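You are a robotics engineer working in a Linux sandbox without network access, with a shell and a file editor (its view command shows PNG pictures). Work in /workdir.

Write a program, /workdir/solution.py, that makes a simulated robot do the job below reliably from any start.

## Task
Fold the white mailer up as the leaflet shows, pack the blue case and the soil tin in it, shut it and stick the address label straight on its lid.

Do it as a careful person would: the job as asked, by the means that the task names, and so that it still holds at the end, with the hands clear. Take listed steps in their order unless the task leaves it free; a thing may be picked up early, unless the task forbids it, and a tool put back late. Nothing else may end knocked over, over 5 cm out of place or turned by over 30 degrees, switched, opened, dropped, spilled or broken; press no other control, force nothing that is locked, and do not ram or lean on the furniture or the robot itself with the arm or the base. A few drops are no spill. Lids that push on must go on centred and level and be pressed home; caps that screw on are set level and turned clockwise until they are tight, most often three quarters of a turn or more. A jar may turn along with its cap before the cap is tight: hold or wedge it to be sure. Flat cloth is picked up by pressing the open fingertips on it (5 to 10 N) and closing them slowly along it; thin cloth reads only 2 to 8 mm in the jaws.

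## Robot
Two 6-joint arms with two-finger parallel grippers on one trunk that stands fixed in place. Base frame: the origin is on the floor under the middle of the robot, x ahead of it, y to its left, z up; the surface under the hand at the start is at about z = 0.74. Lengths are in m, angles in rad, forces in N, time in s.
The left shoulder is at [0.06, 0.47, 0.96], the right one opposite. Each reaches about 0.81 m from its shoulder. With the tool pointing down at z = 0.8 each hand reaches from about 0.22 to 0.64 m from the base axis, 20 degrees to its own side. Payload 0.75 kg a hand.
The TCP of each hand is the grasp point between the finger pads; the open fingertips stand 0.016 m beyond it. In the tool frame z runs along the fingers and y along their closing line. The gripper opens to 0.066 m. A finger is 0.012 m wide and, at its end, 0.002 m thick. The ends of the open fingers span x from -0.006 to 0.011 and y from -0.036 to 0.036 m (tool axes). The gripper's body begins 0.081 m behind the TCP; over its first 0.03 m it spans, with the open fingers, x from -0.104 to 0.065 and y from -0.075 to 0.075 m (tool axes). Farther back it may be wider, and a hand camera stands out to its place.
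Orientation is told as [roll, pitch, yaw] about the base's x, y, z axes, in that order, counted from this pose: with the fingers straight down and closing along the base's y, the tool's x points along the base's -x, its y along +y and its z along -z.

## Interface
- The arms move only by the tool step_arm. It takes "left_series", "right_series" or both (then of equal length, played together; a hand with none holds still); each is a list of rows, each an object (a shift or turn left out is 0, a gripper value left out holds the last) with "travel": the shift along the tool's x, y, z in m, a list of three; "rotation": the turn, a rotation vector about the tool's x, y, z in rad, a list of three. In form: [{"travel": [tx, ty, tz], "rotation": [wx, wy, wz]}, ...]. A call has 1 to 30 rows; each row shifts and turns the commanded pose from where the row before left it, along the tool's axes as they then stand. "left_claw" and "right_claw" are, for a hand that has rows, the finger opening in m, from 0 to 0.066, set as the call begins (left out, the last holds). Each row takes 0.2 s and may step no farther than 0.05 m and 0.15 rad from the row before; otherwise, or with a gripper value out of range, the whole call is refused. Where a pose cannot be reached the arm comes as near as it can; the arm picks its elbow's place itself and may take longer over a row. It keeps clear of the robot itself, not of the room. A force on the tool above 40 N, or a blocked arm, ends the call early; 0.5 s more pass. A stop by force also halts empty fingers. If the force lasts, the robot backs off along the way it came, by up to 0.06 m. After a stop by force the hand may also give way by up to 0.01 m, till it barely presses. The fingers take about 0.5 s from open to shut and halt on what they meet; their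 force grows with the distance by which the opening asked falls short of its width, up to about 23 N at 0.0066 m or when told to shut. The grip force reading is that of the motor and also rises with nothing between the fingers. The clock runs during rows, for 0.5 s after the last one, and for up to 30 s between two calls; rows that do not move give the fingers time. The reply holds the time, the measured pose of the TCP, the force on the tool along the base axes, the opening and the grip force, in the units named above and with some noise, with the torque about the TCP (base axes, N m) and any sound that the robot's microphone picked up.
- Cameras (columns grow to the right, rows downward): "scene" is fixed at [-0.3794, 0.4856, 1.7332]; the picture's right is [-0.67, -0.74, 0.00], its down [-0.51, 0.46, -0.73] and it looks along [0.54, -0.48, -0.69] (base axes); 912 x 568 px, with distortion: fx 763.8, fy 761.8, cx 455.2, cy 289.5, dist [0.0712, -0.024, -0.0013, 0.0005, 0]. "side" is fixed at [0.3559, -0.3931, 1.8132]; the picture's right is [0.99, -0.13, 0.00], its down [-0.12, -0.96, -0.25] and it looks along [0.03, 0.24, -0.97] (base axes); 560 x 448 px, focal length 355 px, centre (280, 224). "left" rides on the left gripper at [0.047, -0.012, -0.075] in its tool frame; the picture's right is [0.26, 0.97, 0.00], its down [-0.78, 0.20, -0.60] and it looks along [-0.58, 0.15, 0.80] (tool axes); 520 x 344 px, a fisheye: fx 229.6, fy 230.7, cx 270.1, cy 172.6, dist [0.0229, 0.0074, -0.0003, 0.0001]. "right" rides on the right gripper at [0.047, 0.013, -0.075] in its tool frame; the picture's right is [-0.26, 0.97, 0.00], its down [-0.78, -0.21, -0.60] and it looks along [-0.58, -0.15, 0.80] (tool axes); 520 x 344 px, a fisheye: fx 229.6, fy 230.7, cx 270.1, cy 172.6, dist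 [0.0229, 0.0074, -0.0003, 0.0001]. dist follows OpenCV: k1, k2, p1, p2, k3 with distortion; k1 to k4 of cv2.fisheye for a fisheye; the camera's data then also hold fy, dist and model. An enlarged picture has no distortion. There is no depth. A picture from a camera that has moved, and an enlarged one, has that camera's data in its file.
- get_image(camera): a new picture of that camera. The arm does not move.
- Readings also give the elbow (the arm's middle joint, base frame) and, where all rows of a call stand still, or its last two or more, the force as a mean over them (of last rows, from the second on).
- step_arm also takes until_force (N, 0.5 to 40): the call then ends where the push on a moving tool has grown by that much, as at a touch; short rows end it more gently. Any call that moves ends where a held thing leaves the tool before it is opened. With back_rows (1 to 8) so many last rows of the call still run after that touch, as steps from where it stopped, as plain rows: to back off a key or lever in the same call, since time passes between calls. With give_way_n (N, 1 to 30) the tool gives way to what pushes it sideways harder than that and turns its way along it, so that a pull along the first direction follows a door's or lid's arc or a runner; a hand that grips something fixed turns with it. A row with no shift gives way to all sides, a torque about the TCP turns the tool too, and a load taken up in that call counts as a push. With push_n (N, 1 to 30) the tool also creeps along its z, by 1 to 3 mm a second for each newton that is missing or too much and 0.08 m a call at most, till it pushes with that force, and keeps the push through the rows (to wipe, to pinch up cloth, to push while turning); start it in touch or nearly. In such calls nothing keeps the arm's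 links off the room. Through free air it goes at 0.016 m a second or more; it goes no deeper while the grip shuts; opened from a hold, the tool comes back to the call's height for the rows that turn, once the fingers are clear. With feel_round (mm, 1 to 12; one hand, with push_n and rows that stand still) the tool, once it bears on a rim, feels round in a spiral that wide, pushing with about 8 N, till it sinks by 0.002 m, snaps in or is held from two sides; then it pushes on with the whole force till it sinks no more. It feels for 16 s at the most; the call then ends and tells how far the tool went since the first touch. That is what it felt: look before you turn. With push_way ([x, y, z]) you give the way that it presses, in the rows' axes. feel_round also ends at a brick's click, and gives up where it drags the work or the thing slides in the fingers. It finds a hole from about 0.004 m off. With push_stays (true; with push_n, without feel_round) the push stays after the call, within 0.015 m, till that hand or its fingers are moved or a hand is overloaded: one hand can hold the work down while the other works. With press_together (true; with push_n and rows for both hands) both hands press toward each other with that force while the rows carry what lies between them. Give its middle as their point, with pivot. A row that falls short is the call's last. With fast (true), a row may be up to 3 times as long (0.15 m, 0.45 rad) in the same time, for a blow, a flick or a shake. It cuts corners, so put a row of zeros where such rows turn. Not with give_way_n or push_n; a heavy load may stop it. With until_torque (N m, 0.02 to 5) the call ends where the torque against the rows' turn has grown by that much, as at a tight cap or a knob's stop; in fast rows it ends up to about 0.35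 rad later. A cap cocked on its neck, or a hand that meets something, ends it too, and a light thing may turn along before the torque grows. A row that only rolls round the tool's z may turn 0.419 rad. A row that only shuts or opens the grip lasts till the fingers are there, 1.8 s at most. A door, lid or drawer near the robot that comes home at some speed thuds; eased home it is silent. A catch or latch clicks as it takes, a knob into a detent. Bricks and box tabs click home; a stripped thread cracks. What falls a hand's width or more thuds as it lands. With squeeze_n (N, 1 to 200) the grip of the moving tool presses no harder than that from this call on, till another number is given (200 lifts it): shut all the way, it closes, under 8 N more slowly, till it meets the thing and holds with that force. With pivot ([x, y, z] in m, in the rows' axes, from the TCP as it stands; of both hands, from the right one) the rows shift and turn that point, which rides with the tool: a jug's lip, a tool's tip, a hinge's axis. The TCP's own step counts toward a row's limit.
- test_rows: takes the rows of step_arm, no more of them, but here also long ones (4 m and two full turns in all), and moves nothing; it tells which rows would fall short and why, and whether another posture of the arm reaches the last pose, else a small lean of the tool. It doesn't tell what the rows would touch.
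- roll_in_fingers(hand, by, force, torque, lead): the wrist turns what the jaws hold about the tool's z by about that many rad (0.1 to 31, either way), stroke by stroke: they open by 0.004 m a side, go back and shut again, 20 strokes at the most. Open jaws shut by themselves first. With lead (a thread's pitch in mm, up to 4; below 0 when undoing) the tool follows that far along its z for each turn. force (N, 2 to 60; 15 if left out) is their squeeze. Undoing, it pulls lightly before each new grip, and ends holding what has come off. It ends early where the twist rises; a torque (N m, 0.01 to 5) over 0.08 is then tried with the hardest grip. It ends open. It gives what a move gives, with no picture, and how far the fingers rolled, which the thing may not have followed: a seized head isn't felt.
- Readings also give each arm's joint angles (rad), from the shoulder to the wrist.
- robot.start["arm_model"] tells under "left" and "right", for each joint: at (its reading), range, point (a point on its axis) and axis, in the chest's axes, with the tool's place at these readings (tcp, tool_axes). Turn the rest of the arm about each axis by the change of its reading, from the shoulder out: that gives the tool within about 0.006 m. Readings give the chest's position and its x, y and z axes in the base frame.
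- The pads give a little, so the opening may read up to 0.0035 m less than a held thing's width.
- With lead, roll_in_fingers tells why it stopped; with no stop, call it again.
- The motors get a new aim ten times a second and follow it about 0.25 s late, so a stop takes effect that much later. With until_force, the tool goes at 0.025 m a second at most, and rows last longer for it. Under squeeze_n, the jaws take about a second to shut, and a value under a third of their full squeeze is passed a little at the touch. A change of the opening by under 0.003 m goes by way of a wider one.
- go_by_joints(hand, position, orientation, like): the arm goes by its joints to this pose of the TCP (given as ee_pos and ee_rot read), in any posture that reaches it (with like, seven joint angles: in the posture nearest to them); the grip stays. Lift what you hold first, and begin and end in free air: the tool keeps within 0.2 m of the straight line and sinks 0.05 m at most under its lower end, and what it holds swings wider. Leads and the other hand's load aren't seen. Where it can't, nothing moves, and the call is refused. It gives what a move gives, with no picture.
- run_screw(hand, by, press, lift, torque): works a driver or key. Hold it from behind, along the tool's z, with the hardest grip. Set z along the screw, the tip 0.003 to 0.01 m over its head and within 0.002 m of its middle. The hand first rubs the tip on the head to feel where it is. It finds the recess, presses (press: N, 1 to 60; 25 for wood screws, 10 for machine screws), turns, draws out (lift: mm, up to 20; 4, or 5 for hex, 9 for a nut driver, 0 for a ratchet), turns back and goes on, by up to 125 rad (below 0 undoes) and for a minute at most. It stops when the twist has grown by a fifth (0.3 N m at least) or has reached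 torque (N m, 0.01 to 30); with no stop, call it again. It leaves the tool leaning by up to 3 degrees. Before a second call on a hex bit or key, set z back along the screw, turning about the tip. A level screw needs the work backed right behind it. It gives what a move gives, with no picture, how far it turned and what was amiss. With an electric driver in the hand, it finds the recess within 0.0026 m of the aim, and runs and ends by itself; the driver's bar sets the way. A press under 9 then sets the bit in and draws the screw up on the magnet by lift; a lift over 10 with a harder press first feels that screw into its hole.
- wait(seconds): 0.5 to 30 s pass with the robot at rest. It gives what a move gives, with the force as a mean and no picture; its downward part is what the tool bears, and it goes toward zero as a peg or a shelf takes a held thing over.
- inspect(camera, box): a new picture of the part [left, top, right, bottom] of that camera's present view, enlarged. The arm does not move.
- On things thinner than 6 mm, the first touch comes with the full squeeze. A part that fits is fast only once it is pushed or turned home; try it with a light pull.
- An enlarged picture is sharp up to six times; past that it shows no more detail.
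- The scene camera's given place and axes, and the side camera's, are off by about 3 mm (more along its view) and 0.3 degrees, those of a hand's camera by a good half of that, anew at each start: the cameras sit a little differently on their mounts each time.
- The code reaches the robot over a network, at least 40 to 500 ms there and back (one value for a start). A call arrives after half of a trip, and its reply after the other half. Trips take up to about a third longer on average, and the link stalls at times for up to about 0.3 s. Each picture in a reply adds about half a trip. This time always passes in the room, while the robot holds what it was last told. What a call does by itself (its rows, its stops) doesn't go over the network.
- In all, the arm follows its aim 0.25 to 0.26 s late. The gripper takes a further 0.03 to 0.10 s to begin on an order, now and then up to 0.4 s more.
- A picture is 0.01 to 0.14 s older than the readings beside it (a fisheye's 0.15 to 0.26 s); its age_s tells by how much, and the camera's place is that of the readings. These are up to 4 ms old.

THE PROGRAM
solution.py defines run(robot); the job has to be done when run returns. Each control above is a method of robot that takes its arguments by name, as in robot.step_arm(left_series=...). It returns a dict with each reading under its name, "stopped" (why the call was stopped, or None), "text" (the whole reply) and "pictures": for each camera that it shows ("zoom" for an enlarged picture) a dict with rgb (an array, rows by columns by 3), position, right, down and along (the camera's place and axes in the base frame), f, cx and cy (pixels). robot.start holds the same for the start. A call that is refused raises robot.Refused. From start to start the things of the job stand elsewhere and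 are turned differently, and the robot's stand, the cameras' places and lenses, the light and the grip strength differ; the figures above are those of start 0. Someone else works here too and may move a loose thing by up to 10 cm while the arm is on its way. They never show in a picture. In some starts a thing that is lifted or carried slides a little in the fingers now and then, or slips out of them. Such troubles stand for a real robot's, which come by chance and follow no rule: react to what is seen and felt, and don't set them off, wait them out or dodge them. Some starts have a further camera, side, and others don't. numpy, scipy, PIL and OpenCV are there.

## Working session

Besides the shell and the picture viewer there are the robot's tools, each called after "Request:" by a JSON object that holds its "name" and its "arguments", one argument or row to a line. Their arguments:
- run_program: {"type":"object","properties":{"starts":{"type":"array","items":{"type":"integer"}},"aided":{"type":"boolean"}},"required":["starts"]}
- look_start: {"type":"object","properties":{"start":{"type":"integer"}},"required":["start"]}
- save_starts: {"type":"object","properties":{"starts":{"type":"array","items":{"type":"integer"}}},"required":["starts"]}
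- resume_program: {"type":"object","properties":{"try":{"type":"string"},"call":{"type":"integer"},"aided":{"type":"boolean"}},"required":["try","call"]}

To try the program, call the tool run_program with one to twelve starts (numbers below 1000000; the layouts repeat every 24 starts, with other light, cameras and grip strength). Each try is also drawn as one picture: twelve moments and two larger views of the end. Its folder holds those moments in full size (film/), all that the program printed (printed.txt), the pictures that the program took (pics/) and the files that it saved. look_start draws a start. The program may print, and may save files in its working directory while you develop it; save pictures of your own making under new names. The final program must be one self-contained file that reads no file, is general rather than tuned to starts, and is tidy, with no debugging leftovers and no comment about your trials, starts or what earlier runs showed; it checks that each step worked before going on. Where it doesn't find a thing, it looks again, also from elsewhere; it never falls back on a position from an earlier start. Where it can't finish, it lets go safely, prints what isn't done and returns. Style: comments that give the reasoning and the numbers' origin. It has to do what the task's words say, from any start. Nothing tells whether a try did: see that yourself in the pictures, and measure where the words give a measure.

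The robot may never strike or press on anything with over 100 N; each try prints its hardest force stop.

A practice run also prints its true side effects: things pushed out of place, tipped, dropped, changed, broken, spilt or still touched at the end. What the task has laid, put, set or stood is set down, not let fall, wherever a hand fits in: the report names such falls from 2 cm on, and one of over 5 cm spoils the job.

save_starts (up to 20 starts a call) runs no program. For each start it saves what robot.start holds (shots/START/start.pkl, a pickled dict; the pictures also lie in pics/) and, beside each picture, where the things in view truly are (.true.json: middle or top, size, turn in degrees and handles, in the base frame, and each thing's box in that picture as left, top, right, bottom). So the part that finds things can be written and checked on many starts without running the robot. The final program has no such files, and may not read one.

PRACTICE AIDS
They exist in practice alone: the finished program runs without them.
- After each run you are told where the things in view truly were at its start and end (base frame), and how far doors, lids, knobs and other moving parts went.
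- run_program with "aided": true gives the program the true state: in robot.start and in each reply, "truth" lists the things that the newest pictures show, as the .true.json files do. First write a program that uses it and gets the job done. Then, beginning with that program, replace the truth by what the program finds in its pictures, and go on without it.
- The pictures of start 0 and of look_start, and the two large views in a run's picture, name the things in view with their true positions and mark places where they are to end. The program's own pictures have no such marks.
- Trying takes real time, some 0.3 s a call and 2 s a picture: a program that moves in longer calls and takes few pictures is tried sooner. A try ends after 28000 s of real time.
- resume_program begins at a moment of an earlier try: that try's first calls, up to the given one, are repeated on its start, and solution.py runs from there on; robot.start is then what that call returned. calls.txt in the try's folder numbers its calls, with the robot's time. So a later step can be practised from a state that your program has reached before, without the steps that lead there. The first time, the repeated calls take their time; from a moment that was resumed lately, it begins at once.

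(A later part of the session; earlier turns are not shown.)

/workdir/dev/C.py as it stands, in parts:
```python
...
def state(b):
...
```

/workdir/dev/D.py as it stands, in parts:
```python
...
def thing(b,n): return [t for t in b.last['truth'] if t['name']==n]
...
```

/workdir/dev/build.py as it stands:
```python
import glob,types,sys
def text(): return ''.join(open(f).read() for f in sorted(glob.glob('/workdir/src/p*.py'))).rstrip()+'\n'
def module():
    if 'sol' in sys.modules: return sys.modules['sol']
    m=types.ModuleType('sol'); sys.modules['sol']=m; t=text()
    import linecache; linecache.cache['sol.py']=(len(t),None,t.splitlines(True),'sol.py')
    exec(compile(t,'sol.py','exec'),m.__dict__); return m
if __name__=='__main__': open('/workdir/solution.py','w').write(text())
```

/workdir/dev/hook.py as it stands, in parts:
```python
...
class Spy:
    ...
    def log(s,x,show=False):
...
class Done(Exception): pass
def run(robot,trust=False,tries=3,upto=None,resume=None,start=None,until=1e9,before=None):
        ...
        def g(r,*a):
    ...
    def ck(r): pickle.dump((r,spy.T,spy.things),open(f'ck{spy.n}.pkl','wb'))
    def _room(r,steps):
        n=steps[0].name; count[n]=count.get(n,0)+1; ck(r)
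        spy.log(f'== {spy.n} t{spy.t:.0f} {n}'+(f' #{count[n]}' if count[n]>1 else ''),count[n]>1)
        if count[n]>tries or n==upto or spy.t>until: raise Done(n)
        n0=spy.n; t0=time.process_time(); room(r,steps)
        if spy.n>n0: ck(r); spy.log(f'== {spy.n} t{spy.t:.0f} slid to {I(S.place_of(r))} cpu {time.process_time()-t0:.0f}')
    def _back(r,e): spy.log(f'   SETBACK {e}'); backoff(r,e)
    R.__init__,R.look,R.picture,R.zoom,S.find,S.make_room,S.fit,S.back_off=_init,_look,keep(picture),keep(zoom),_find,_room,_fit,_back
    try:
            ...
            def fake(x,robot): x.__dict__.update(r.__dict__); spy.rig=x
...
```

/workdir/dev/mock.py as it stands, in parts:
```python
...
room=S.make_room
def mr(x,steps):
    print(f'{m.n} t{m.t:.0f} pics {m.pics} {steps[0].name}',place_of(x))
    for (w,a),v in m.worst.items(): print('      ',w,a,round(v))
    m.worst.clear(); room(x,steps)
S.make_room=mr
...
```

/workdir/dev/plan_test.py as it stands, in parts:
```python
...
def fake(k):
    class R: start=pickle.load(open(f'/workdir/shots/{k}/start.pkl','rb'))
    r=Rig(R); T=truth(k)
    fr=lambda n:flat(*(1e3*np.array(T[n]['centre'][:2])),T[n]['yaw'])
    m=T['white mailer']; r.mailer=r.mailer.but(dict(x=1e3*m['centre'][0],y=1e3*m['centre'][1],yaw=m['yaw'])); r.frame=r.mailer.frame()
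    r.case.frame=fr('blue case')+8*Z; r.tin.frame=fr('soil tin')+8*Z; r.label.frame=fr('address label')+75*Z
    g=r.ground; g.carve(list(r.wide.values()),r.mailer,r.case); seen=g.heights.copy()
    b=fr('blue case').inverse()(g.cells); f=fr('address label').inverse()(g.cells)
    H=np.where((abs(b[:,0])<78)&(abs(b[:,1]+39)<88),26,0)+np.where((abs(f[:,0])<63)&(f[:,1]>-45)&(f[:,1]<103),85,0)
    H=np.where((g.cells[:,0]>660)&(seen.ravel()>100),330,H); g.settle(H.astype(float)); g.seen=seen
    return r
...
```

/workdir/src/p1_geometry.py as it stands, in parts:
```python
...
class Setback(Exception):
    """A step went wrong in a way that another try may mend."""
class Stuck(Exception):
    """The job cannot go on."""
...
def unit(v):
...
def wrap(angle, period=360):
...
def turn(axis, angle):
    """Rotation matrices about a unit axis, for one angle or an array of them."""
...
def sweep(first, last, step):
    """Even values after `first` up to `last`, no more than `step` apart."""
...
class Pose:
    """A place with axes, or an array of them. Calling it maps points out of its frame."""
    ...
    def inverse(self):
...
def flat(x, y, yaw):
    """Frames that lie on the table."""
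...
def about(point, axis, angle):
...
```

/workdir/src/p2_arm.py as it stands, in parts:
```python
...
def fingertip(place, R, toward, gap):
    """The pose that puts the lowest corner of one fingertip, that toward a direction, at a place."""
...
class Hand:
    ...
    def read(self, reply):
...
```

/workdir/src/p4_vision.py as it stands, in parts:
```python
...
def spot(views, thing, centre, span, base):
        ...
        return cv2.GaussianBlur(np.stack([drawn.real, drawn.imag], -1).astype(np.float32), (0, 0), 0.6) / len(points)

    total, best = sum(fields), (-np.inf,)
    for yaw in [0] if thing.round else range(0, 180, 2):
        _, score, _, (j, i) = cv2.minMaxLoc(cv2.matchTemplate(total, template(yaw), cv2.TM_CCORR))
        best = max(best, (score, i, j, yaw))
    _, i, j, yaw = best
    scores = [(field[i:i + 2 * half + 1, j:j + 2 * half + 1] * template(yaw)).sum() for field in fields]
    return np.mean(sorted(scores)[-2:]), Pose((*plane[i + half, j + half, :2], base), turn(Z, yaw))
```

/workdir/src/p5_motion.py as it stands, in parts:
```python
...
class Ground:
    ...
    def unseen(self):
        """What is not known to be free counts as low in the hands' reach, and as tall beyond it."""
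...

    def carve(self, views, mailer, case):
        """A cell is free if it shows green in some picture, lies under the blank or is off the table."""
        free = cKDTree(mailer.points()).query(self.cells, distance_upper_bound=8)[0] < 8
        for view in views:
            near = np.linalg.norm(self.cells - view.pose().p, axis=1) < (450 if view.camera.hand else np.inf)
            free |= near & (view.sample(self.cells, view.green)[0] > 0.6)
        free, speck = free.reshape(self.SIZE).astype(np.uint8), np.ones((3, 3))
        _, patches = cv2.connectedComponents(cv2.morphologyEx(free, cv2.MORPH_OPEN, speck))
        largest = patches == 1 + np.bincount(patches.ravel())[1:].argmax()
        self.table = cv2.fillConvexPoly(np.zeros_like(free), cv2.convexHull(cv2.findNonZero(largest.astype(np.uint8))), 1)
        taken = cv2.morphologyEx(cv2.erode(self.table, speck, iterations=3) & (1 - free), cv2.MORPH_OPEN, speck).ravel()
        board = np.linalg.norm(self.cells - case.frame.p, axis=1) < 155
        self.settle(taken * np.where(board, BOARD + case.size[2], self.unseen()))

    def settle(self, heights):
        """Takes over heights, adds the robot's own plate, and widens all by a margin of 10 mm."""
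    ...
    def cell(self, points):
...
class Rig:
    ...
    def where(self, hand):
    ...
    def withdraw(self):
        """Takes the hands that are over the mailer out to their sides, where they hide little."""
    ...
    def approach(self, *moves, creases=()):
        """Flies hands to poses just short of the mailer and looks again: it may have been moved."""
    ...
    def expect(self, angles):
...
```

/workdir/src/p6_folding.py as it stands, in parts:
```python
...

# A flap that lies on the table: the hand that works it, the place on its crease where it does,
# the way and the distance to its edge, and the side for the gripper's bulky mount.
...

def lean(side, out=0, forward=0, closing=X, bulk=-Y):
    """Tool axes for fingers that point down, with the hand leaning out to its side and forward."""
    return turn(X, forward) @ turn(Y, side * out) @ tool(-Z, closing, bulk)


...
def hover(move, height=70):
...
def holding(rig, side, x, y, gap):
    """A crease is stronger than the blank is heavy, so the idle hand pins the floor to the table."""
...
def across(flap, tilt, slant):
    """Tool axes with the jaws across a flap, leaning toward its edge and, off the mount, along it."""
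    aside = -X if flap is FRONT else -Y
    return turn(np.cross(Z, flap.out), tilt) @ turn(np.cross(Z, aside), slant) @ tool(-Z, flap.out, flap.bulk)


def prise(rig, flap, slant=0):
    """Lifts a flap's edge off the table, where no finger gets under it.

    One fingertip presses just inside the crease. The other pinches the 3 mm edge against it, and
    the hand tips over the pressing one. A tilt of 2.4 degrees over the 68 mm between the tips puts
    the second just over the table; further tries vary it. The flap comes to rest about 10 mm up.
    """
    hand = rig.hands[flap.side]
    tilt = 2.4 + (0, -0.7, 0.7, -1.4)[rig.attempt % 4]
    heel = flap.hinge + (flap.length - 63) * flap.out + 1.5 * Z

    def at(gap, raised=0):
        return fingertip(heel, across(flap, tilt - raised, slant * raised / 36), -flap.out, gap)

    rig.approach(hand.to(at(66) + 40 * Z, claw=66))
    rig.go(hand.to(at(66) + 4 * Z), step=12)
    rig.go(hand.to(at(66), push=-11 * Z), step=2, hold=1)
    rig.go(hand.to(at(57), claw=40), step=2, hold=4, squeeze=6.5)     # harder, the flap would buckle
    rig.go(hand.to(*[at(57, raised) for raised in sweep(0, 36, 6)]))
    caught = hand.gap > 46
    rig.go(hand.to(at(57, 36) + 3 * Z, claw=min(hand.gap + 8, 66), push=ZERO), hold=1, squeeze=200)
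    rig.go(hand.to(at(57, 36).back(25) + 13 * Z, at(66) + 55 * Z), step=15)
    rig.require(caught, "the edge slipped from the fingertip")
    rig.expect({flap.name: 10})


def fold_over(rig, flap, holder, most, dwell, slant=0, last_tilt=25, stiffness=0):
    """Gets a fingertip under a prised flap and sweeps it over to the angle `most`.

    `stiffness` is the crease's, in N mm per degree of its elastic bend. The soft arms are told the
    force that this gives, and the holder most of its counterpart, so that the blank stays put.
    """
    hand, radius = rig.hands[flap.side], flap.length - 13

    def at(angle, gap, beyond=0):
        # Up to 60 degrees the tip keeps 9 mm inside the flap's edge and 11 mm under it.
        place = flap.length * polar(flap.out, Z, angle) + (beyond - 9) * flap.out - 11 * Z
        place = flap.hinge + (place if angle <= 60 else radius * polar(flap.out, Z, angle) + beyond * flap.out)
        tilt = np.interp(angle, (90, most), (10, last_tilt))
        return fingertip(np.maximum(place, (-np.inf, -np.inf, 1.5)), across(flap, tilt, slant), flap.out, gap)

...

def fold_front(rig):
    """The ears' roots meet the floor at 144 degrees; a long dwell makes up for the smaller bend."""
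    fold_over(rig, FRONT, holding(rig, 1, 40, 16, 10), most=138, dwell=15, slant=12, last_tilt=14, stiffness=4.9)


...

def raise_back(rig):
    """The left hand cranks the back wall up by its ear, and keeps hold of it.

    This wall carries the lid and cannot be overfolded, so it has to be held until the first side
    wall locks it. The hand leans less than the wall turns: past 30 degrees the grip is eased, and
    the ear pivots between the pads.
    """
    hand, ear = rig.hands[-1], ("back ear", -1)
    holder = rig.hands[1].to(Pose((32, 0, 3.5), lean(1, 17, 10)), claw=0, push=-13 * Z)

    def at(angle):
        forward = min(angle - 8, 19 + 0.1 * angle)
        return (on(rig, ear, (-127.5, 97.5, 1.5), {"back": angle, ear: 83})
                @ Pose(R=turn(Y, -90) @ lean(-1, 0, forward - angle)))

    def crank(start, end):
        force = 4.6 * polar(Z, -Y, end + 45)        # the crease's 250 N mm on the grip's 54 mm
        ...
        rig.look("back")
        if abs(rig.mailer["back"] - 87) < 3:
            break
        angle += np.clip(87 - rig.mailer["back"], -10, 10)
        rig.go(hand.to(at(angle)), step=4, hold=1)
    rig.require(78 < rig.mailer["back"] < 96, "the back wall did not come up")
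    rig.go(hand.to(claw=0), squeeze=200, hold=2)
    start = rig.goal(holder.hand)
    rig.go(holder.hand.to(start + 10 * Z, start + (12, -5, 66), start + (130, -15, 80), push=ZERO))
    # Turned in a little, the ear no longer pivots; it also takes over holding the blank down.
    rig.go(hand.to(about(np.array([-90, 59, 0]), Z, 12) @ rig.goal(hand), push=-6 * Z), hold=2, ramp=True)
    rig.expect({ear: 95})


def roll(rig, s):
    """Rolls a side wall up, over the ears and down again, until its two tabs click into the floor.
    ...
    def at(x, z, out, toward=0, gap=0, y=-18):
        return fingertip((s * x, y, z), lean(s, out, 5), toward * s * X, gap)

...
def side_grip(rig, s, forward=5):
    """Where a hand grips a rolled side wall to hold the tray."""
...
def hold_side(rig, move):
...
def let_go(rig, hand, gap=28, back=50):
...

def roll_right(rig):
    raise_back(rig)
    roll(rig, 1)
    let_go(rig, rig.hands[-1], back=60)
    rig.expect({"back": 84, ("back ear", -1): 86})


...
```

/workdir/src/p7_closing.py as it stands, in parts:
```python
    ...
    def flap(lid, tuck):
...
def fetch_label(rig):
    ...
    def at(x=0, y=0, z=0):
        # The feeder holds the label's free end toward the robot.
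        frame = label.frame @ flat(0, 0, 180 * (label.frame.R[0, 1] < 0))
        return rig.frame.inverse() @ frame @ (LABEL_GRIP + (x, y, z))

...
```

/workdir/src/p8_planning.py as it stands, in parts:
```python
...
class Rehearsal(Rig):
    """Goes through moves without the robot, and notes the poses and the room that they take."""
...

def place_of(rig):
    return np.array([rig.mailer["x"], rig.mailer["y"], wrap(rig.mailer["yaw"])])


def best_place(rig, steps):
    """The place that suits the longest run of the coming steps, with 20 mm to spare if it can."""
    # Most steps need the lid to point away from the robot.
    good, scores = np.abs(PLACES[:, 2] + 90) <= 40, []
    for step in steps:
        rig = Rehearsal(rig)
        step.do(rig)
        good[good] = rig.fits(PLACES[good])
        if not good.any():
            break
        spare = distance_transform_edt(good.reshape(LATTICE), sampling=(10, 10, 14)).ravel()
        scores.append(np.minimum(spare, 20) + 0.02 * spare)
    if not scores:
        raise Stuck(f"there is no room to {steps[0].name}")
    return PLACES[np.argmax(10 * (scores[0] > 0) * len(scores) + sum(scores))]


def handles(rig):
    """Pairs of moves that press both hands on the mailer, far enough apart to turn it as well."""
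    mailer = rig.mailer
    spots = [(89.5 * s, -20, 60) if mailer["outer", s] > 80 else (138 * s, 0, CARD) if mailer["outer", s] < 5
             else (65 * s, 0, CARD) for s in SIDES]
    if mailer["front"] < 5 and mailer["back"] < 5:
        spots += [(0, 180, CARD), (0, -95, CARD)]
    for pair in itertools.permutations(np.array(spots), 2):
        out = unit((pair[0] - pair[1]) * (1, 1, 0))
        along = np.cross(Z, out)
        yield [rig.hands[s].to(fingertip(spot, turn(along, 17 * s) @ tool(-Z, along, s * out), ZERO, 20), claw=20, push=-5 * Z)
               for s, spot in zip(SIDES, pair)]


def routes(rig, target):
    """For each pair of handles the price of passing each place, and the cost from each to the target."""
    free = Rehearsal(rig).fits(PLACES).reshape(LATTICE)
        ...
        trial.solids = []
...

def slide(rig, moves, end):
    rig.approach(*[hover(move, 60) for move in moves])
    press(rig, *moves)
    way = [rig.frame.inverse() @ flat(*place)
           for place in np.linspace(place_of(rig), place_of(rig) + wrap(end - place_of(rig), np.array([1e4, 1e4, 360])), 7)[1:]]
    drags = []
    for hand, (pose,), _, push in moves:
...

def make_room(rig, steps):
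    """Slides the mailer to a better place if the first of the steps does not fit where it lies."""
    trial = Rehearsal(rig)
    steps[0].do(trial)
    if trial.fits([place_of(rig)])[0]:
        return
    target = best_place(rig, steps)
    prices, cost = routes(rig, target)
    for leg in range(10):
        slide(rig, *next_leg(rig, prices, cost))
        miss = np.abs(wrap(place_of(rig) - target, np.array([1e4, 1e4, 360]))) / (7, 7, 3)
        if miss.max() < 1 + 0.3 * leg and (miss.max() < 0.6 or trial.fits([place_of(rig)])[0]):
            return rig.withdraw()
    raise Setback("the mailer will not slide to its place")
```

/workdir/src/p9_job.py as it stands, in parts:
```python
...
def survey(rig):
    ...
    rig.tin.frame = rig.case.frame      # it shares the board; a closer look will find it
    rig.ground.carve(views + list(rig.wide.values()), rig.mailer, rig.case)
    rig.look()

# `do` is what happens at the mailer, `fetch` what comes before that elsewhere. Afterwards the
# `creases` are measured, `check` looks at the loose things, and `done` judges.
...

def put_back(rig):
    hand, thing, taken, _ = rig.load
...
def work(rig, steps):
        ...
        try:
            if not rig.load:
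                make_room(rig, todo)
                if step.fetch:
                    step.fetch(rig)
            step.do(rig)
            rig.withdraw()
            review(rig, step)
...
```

View /tmp/a.png

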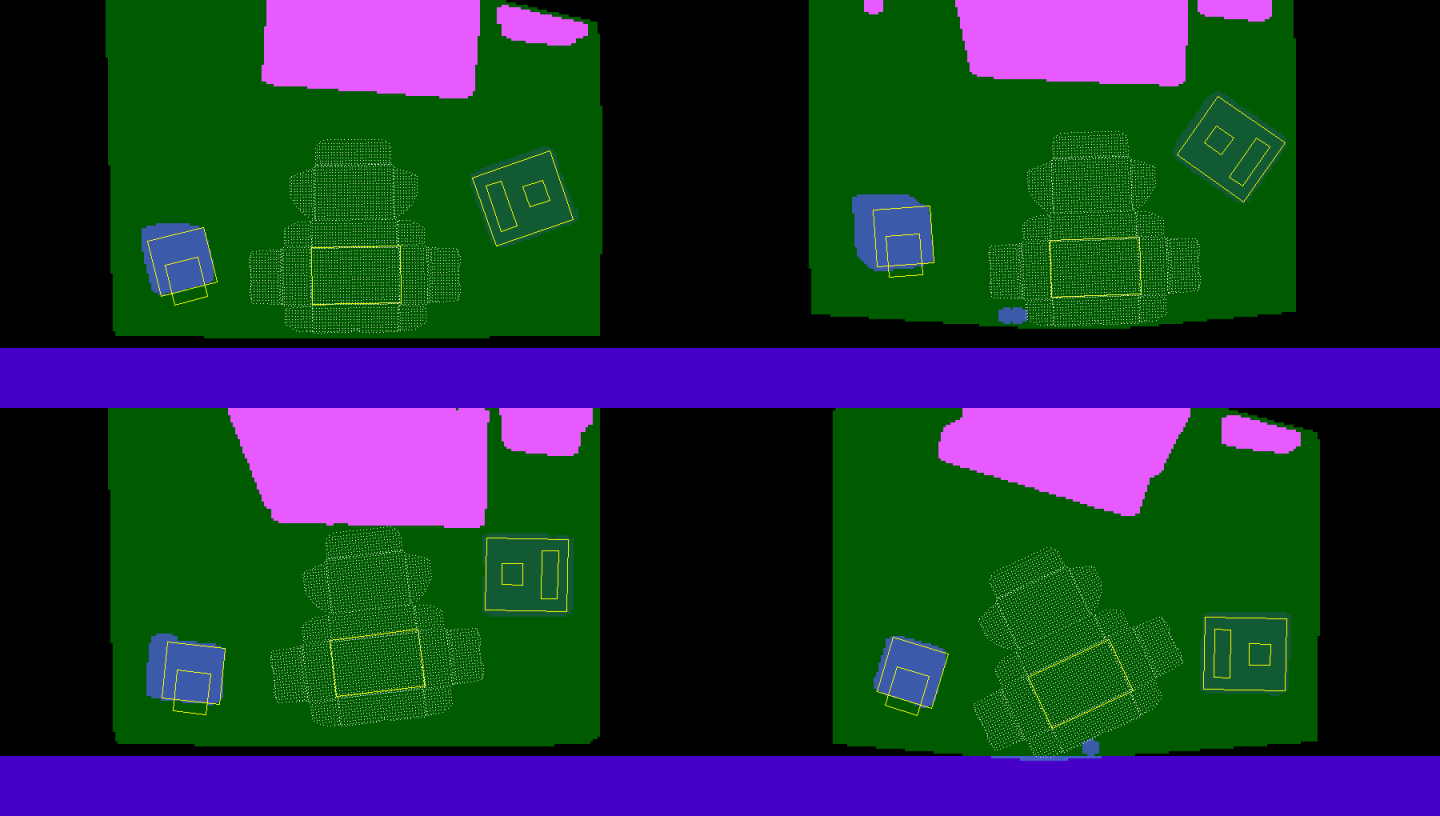

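```bash
cd /workdir; python - <<'E'
def sub(p,*pairs):
    p='src/'+p; import glob; p=glob.glob(p+'*')[0]; s=open(p).read()
    for a,b in zip(pairs[::2],pairs[1::2]):
        assert s.count(a)==1,(p,a,s.count(a)); s=s.replace(a,b)
    open(p,'w').write(s)
open('dev/ed.py','w').write('''import glob
def sub(p,*pairs):
    p=glob.glob('/workdir/src/'+p+'*')[0] if '/' not in p else p; s=open(p).read()
    for a,b in zip(pairs[::2],pairs[1::2]):
        assert s.count(a)==1,(p,a,s.count(a)); s=s.replace(a,b)
    open(p,'w').write(s)
def cut(p,a,b,new):
    "replace from the start of a up to the start of b (None: the end)"
    p=glob.glob('/workdir/src/'+p+'*')[0]; s=open(p).read(); assert s.count(a)==1,(a,s.count(a)); i=s.index(a); j=len(s) if b is None else s.index(b,i+1)
    open(p,'w').write(s[:i]+new+s[j:])
''')
import sys; sys.path.insert(0,'dev'); from ed import *
cut('p6','# A flap that lies on the table','def lean(','''# A flap that lies on the table: the place on its crease where it is worked, the way and the
# distance to its edge, the side for the gripper's bulky mount, and the way the hand may slant.
Flap = namedtuple("Flap", "name hinge out length bulk aside")
FRONT = {s: Flap("front", np.array([42 * s, -59, 1.5]), -Y, 58.3, s * X, s * X) for s in SIDES}
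BACK_EAR = {s: Flap(("back ear", s), np.array([90 * s, 82, 1.5]), s * X, 56.3, Y, -Y) for s in SIDES}
INNER = {s: Flap(("inner", s), np.array([158 * s, 0, 1.5]), s * X, 58.0, Y, -Y) for s in SIDES}


''')
sub('p6','''    aside = -X if flap is FRONT else -Y
    return turn(np.cross(Z, flap.out), tilt) @ turn(np.cross(Z, aside), slant)''','''    return turn(np.cross(Z, flap.out), tilt) @ turn(np.cross(Z, flap.aside), slant)''',
'def prise(rig, flap, slant=0):','def prise(rig, side, flap, slant=0):',
'''    hand = rig.hands[flap.side]
    tilt =''','''    hand = rig.hands[side]
    tilt =''',
'hand, radius = rig.hands[flap.side], flap.length - 13','hand, radius = rig.hands[-holder.hand.side], flap.length - 13',
'def fold_front(rig):','def fold_front(rig, s):',
'fold_over(rig, FRONT, holding(rig, 1, 40, 16, 10), most','fold_over(rig, FRONT[s], holding(rig, -s, -40 * s, 16, 10), most',
'''def raise_back(rig):
    """The left hand cranks the back wall up by its ear''','''def raise_back(rig, s):
    """A hand cranks the back wall up by the ear on its side''',
'''    hand, ear = rig.hands[-1], ("back ear", -1)
    holder = rig.hands[1].to(Pose((32, 0, 3.5), lean(1, 17, 10))''','''    hand, ear = rig.hands[s], ("back ear", s)
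    holder = rig.hands[-s].to(Pose((-32 * s, 0, 3.5), lean(-s, 17, 10))''',
'(-127.5, 97.5, 1.5)','(127.5 * s, 97.5, 1.5)','turn(Y, -90) @ lean(-1, 0, forward - angle)','turn(Y, 90 * s) @ lean(s, 0, forward - angle)',
'start + (12, -5, 66), start + (130, -15, 80)','start + (-12 * s, -5, 66), start + (-130 * s, -15, 80)',
'about(np.array([-90, 59, 0]), Z, 12)','about(np.array([90 * s, 59, 0]), Z, -12 * s)')
cut('p6','def roll_right',None,'''def open_sides(rig):
    return [s for s in SIDES if rig.mailer["outer", s] < 82]


def roll_first(rig, s):
    raise_back(rig, -s)
    roll(rig, s)
    let_go(rig, rig.hands[-s], back=60)
    rig.expect({"back": 84, ("back ear", -s): 86})


def roll_second(rig):
    s = open_sides(rig)[0]
    holder = side_grip(rig, -s)
    rig.approach(hover(holder, 45))
    hold_side(rig, holder)
    roll(rig, s)
    let_go(rig, holder.hand)
''')
cut('p8','def place_of','def handles','''def place_of(rig):
    return np.array([rig.mailer["x"], rig.mailer["y"], wrap(rig.mailer["yaw"])])


def shift_to(rig, places):
    return wrap(places - place_of(rig), np.array([1e4, 1e4, 360]))


def rehearse(rig, step):
    trials = [Rehearsal(rig) for _ in step.ways]
    for trial, way in zip(trials, step.ways):
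        way(trial)
    return trials


def best_place(rig, steps, good):
    """Of the good places, that which suits the longest run of the steps, with 20 mm to spare if it can."""
    scores = []
    for step in steps:
        trials = rehearse(rig, step)
        fits = np.array([trial.fits(PLACES[good]) for trial in trials])
        if not fits.any():
            break
        rig, good[good] = trials[fits.sum(1).argmax()], fits.any(0)
        spare = distance_transform_edt(good.reshape(LATTICE), sampling=(10, 10, 14)).ravel()
        scores.append(np.minimum(spare, 20) + 0.02 * spare)
    if not scores:
        raise Stuck(f"there is no room to {steps[0].name}")
    return PLACES[np.argmax(10 * (scores[0] > 0) * len(scores) + sum(scores))]


''')
cut('p8','def routes','def slide','''def tolls(rig):
    """For each pair of handles, what it costs to slide the mailer through each place."""
    free = Rehearsal(rig).fits(PLACES).reshape(LATTICE)
    frames, prices = flat(*PLACES.T), []
    for moves in handles(rig):
        trial = Rehearsal(rig)
        trial.solids = []
        for move in moves:
            trial.fly(move.hand, move.poses[0], move.claw)
            trial.fly(move.hand, move.poses[0] + 60 * Z)
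        tips = frames(np.array([move.poses[0].p for move in moves]))
        # The arms must not cross, and the table has to bear the fingertips.
        good = (unit(tips[:, 1] - tips[:, 0])[:, 1] > 0.55) & rig.ground.table[rig.ground.cell(tips)].all(1)
        good[good] = trial.fits(PLACES[good])
        prices.append(1 + 30 * ~free + 2 * ~minimum_filter(free, (3, 3, 1)) + 100 * ~good.reshape(LATTICE))
    return np.reshape(prices, (len(prices), -1))


def costs_to(target, prices):
    price, cost = prices.min(0).reshape(LATTICE), np.where((PLACES == target).all(1), 0, np.inf).reshape(LATTICE)
    for _ in range(sum(LATTICE)):
        cost = np.minimum(cost, price + minimum_filter(cost, 3, mode=("nearest", "nearest", "wrap")))
    return cost.ravel()


def next_leg(rig, prices, cost):
    """The handles and the end of the straight leg, up to 150 mm and 45 degrees, that gains most."""
    here, shifts = place_of(rig), shift_to(rig, PLACES)
    gains = cost < max(cost[np.abs(shifts).sum(1).argmin()], 0.5)
    near = np.flatnonzero(gains & (np.abs(shifts) <= (150, 150, 45)).all(1))
    passed = np.rint((here + shifts[near, None] * np.linspace(0, 1, 12)[:, None] - PLACES[0]) / 10).astype(int)
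    passed = np.ravel_multi_index(tuple(np.moveaxis(passed, -1, 0)), LATTICE, mode=("clip", "clip", "wrap"))
    length = np.abs(shifts[near]).max(1) / 10 + 0.01 * np.linalg.norm(shifts[near], axis=1)
    totals = cost[near] + 0.7 * length * prices[:, passed].mean(-1) + prices[:, passed[:, 0]] + 5 * (cost[near] > 0)
    pair, end = np.unravel_index(totals.argmin(), totals.shape)
    return list(handles(rig))[pair], here + shifts[near[end]]


''')
sub('p8','''    way = [rig.frame.inverse() @ flat(*place)
           for place in np.linspace(place_of(rig), place_of(rig) + wrap(end - place_of(rig), np.array([1e4, 1e4, 360])), 7)[1:]]
''','''    way = [rig.frame.inverse() @ flat(*(place_of(rig) + share * shift_to(rig, end))) for share in sweep(0, 1, 1 / 6)]
''')
cut('p8','def make_room',None,'''def make_room(rig, steps):
    """Returns a way to do the first of the steps, after sliding the mailer if none fits where it lies."""
    trials = dict(zip(steps[0].ways, rehearse(rig, steps[0])))

    def fitting(place):
        return next((way for way, trial in trials.items() if trial.fits([place])[0]), None)

    if way := fitting(place_of(rig)):
        return way
    prices = tolls(rig)
    # Most steps need the lid to point away from the robot.
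    target = best_place(rig, steps, (np.abs(PLACES[:, 2] + 90) <= 40) & (prices.min(0) < 100))
    cost = costs_to(target, prices)
    for leg in range(10):
        slide(rig, *next_leg(rig, prices, cost))
        miss, way = np.abs(shift_to(rig, target) / (7, 7, 3)).max(), fitting(place_of(rig))
        if miss < (1 + 0.3 * leg if way else 0.6):
            rig.withdraw()
            return way or fitting(target)
    raise Setback("the mailer will not slide to its place")
''')
cut('p9','# `do` is what','def put_back','''# `ways` are the choices for what happens at the mailer; `fetch` comes before that, elsewhere.
# Afterwards the `creases` are measured, `check` looks at the loose things, and `done` judges.
Step = namedtuple("Step", "name ways done creases fetch check", defaults=((), None, None))


def steps_of_job():
    def bend(name, ways, least, *creases):
        return Step(name, ways, lambda rig: all(rig.mailer[crease] > least for crease in creases), creases)

    def pack(name):
        def with_thing(function):
            return lambda rig: function(rig, getattr(rig, name))
        return Step(f"pack the {name}", [with_thing(set_down)], with_thing(lambda rig, thing: thing.placed), (),
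                    with_thing(pick_up), with_thing(check_packed))

    word, steps, walls = {1: "right", -1: "left"}, [], (("outer", 1), ("outer", -1))
    for s in SIDES:
        steps += [bend(f"lift the {word[s]} back ear", [partial(prise, side=h, flap=BACK_EAR[s], slant=12) for h in (s, -s)],
                       4, ("back ear", s)),
                  bend(f"lift the {word[s]} side wall", [partial(prise, side=s, flap=INNER[s])], 4, ("inner", s))]
    steps += [bend(f"fold the {word[s]} back ear", [partial(fold_back_ear, s=s)], 68, ("back ear", s)) for s in SIDES]
    steps += [bend("lift the front wall", [partial(prise, side=s, flap=FRONT[s]) for s in (-1, 1)], 4, "front"),
              bend("fold the front wall", [partial(fold_front, s=s) for s in (-1, 1)], 74, "front")]
    steps += [bend(f"fold the {word[s]} front ear", [partial(fold_front_ear, s=s)], 68, ("front ear", s)) for s in (-1, 1)]
    return steps + [
        Step("roll one side wall", [partial(roll_first, s=s) for s in SIDES], lambda rig: len(open_sides(rig)) < 2,
             ("back", *walls)),
        Step("roll the other side wall", [roll_second], lambda rig: not open_sides(rig), walls),
        pack("case"), pack("tin"),
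        bend("crease the tuck flap", [crease_tuck], 40, "tuck"),
        bend("crease the wings", [crease_wings], 88, ("wing", 1), ("wing", -1)),
        bend("crease the lid", [crease_lid], 12, "lid"),
        bend("shut the lid", [shut], 84, "lid"),
        Step("square the walls", [square_up], lambda rig: rig.squared, ("lid",)),
        Step("stick the label on", [lay_label], lambda rig: rig.label.placed, (), fetch_label, check_labelled),
        Step("wipe the label down", [wipe_label], lambda rig: rig.wiped, ("lid",))]


''')
sub('p9','''            if not rig.load:
                make_room(rig, todo)
                if step.fetch:
                    step.fetch(rig)
            step.do(rig)
''','''            way = step.ways[0] if rig.load else make_room(rig, todo)
            if step.fetch and not rig.load:
                step.fetch(rig)
            way(rig)
''','rig.ground.carve(views + list(rig.wide.values()), rig.mailer, rig.case)','rig.ground.carve(views + list(rig.wide.values()), rig.mailer, rig.case, rig.label)')
sub('p5','def carve(self, views, mailer, case):','def carve(self, views, mailer, case, label):',
'''        taken = cv2.morphologyEx(cv2.erode(self.table, speck, iterations=3) & (1 - free), cv2.MORPH_OPEN, speck).ravel()
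        board = np.linalg.norm(self.cells - case.frame.p, axis=1) < 155
        self.settle(taken * np.where(board, BOARD + case.size[2], self.unseen()))
''','''        taken = cv2.erode(self.table, speck, iterations=3) & (1 - free)
        taken = cv2.morphologyEx(taken, cv2.MORPH_OPEN, speck, iterations=3).ravel()
        heights = np.where(np.linalg.norm(self.cells - case.frame.p, axis=1) < 155, BOARD + case.size[2], self.unseen())
        # The feeder is a block 120 mm square, with its middle 41 mm behind the label's.
        feeder = np.abs(label.frame.inverse()(self.cells)[:, :2] - (0, 41)).max(1)
        self.settle(np.where(feeder < 100, FEEDER * (feeder < 60), taken * heights))
''')
sub('p4','''    return np.mean(sorted(scores)[-2:]), Pose((*plane[i + half, j + half, :2], base), turn(Z, yaw))''','''    # Of the two turns that look alike, that with y away from the robot suits the label on its feeder.
    return np.mean(sorted(scores)[-2:]), Pose((*plane[i + half, j + half, :2], base), turn(Z, yaw - 180))''')
sub('p7','''        # The feeder holds the label's free end toward the robot.
        frame = label.frame @ flat(0, 0, 180 * (label.frame.R[0, 1] < 0))
        return rig.frame.inverse() @ frame @ (LABEL_GRIP + (x, y, z))''','''        return rig.frame.inverse() @ label.frame @ (LABEL_GRIP + (x, y, z))''')
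sub('dev/hook.py','room(r,steps)\n        if spy.n>n0','way=room(r,steps)\n        if spy.n>n0',"cpu {time.process_time()-t0:.0f}')\n","cpu {time.process_time()-t0:.0f}')\n        spy.log(f'   way {steps[0].ways.index(way)}'); return way\n")
sub('dev/mock.py','m.worst.clear(); room(x,steps)','m.worst.clear(); return room(x,steps)')
s=open('dev/plan_test.py').read()
s=s[:s.index("    g=r.ground; g.carve")]+'''    g=r.ground; g.carve(list(r.wide.values()),r.mailer,r.case,r.label); seen=g.heights.copy()
    b=fr('blue case').inverse()(g.cells); f=fr('address label').inverse()(g.cells)
    H=np.where((abs(b[:,0])<76)&(abs(b[:,1]+39)<86),26,0)+np.where((abs(f[:,0])<60)&(abs(f[:,1]-41)<60),75,0)
    H=np.where((g.cells[:,0]>620)&(cv2.erode(seen,np.ones((5,5))).ravel()>100)&(H==0),330,H); g.settle(H.astype(float)); g.seen=seen
    return r
if __name__=='__main__':
    steps=steps_of_job()
    for k in map(int,sys.argv[1:]):
        r=fake(k); out=[f'{k}: {place_of(r).astype(int)}']; t0=time.time()
        def sl(r,moves,end): r.expect(dict(zip(('x','y','yaw'),end))); out.append(f'>{np.rint(end).astype(int)}'+('!' if sl.P[:,np.abs(shift_to(r,PLACES)).sum(1).argmin()].min()>30 else ''))
        def ct(t,P): sl.P=P; C=costs_to(t,P); c=C[np.abs(shift_to(r,PLACES)).sum(1).argmin()]; out.append(f'|{i}'+(f' COST{c:.0f}' if c>60 else '')); return C
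        S.slide=sl; S.costs_to=ct; Rig.withdraw=lambda r:None
        for i,s in enumerate(steps):
            try: way=make_room(r,steps[i:])
            except (Stuck,Setback) as e: out.append(f'STUCK {i} {e};'); way=s.ways[0]
            if s.ways.index(way): out.append(f'w{i}')
            t=Rehearsal(r); way(t); r.expect({k:v for k,v in t.mailer.state.items() if k not in('x','y','yaw')})
        print(' '.join(' '.join(out).split()).replace('[ ','['),f'{time.time()-t0:.0f}s',flush=True)
'''
open('dev/plan_test.py','w').write(s)
E
export OMP_NUM_THREADS=1; python dev/plan_test.py 0 1 2 3 4 5 6 7 8 9 10 11 > /tmp/p1.txt 2>&1 & python dev/plan_test.py 12 13 14 15 16 17 18 19 20 21 22 23 > /tmp/p2.txt 2>&1; wait; cat /tmp/p1.txt /tmp/p2.txt
```

```text
0: [439 -110 46] |0 >[440 -130 10] >[400 -100 -30] >[390 -100 -40] >[350 -70 -70] >[310 -90 -90] >[290 -120 -90] w2 |6 >[350 -60 -90] >[370 -80 -100] w6 w10 |16 >[320 -30 -90] 8s
1: [341 -37 -111] |2 >[360 20 -130] >[350 40 -130] |9 COST276 >[390 20 -130] >[390 0 -130] >[350 -30 -90] >[330 -10 -90] |11 >[340 -50 -80] 7s
2: [312 -183 -88] w2 |3 >[330 -110 -80] >[340 -100 -70] w6 w7 |8 >[330 -100 -90] |10 >[330 -140 -90] w10 |11 >[310 -20 -90] 7s
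3: [341 -35 -88] |2 >[360 20 -80] w7 w10 |11 >[360 40 -100] 6s
4: [388 128 -88] |0 >[330 -10 -70] w6 |7 >[370 70 -80] w7 6s
5: [269 -142 -84] |0 COST170 >[290 -130 -90] >[310 -110 -90] w2 |6 >[360 -80 -100] w6 w10 |16 >[330 -20 -90] 8s
6: [351 -84 -96] |2 >[340 -10 -70] w6 w7 |8 >[320 -10 -90] 5s
7: [323 -4 -65] |0 >[330 30 -70] >[320 0 -90] |6 >[380 -10 -90] w10 |11 >[360 40 -100] 8s
8: [387 -114 -110] |2 >[290 -120 -90] w2 |6 >[380 -90 -90] w6 w10 |11 >[350 30 -100] |19 >[320 -40 -100] 7s
9: [374 -111 -127] |2 >[370 -110 -120] >[320 -110 -90] >[290 -110 -90] w2 |6 >[380 -90 -90] w6 w10 |11 >[340 50 -90] 7s
10: [341 10 -82] |0 >[330 -10 -70] w6 |7 >[370 -20 -80] w7 w10 |11 >[360 40 -100] 7s
11: [365 -39 -108] |0 >[350 -30 -90] >[320 0 -90] |6 >[380 -10 -90] 7s
12: [407 -28 160] |0 >[410 10 200] >[410 10 -150] >[380 -20 -120] >[340 -20 -80] >[330 -10 -70] w6 |7 >[360 -10 -100] |11 >[360 -40 -80] 8s
13: [303 80 -92] |0 >[290 100 -90] w0 |6 >[320 120 -90] >[330 130 -90] >[340 140 -100] >[350 150 -110] >[350 160 -120] >[350 170 -120] >[350 180 -130] |9 COST280 >[320 140 -90] >[320 80 -90] |11 >[310 -60 -90] 7s
14: [324 5 -89] |6 >[390 0 -90] 4s
15: [391 154 -76] |0 >[330 10 -80] >[320 0 -90] |6 >[370 -10 -80] w7 w10 |11 >[360 40 -100] 9s
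16: [481 73 81] w0 |1 >[490 60 80] >[470 10 60] >[430 -30 20] >[430 -50 0] >[420 -40 -20] >[410 -30 -30] >[390 -10 -50] >[370 10 -70] >[360 20 -80] w7 w10 |11 >[360 40 -100] 6s
17: [307 -110 -64] |0 COST207 >[320 -110 -80] >[290 -120 -90] w2 |6 >[320 -120 -90] >[340 -110 -70] >[350 -120 -60] >[360 -140 -50] w6 w7 |8 COST209 >[350 -120 -70] >[330 -100 -90] |10 >[330 -140 -90] w10 |11 >[340 -10 -100] |19 >[300 -70 -100] 11s
18: [365 -123 -95] |2 >[360 -120 -90] >[290 -120 -90] w2 |6 >[370 -90 -80] w6 w7 w10 |11 >[330 0 -100] 7s
19: [366 -39 -83] |0 >[350 -30 -80] >[320 0 -90] |6 >[360 -10 -100] |11 >[360 -20 -80] 8s
20: [340 -15 -93] |2 >[340 0 -70] w6 w7 |8 >[330 -10 -90] 5s
21: [364 9 -115] |0 >[350 10 -120] >[340 10 -110] >[320 0 -90] |6 >[370 -10 -80] w7 w10 |11 >[360 40 -100] 8s
22: [337 -50 -67] |0 >[320 -40 -80] >[320 -10 -80] |6 >[380 -10 -90] 6s
23: [322 -27 -114] |0 >[330 -10 -70] w6 |7 >[360 -40 -70] >[390 -10 -90] |11 >[340 -60 -80] 8s
```

```bash
cd /workdir; cat > solution.py <<'E'
import sys; sys.path.insert(0,'/workdir/dev')
import hook
def run(robot): hook.run(robot,trust=True,tries=2)
E
OMP_NUM_THREADS=1 python dev/mock.py 8 2>&1 | grep -v "body-card" | tail -50
```

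```text
4 t10 pics 0 lift the right back ear [ 387. -114. -110.]
13 t29 pics 3 lift the right side wall [ 387. -114. -110.]
22 t46 pics 6 lift the left back ear [ 387. -114. -110.]
41 t92 pics 15 lift the left side wall [ 290. -120.  -90.]
50 t110 pics 18 fold the right back ear [ 290. -120.  -90.]
66 t140 pics 22 fold the left back ear [ 290. -120.  -90.]
82 t171 pics 26 lift the front wall [ 290. -120.  -90.]
101 t212 pics 35 fold the front wall [380. -90. -90.]
       make_room:1738>slide:1715 left body-ground 8
       make_room:1738>slide:1718 left body-ground 8
118 t258 pics 39 fold the left front ear [380. -90. -90.]
133 t291 pics 43 fold the right front ear [380. -90. -90.]
148 t326 pics 47 roll one side wall [380. -90. -90.]
198 t423 pics 54 roll the other side wall [380. -90. -90.]
       roll_first:1242>raise_back:1173 hands 10
       roll_first:1243>roll:1198>press:1015 left body-ground 10
       roll_first:1243>roll:1199 left body-ground 10
       roll_first:1243>roll:1206 hands 8
       withdraw:931>fly:888 left fly 2
251 t540 pics 65 pack the case [ 350.   30. -100.]
       make_room:1738>slide:1707>approach:972>fly:888 right fly 5
       withdraw:931>fly:888 right fly 2
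268 t584 pics 74 pack the tin [ 350.   30. -100.]
283 t622 pics 83 crease the tuck flap [ 350.   30. -100.]
299 t660 pics 87 crease the wings [ 350.   30. -100.]
334 t747 pics 91 crease the lid [ 350.   30. -100.]
347 t785 pics 95 shut the lid [ 350.   30. -100.]
       crease_lid:1435>approach:972>fly:888 left fly 6
       crease_lid:1435>approach:972>fly:888 right fly 6
       withdraw:933>park:922>fly:888 left fly 1
360 t819 pics 99 square the walls [ 350.   30. -100.]
       shut:1474 right body-ground 11
369 t839 pics 103 stick the label on [ 350.   30. -100.]
400 t919 pics 116 wipe the label down [ 320.  -40. -100.]
434 982.4000000000007 119 {}
```

```bash
cd /workdir; python - <<'E'
import sys; sys.path.insert(0,'dev'); from ed import *
sub('p6','return fingertip((s * x, y, z), lean(s, out, 5), toward','return fingertip((s * x, y, z), lean(s, out, max(5, 14 + y / 2)), toward')
E
```

```text
(no output)
```

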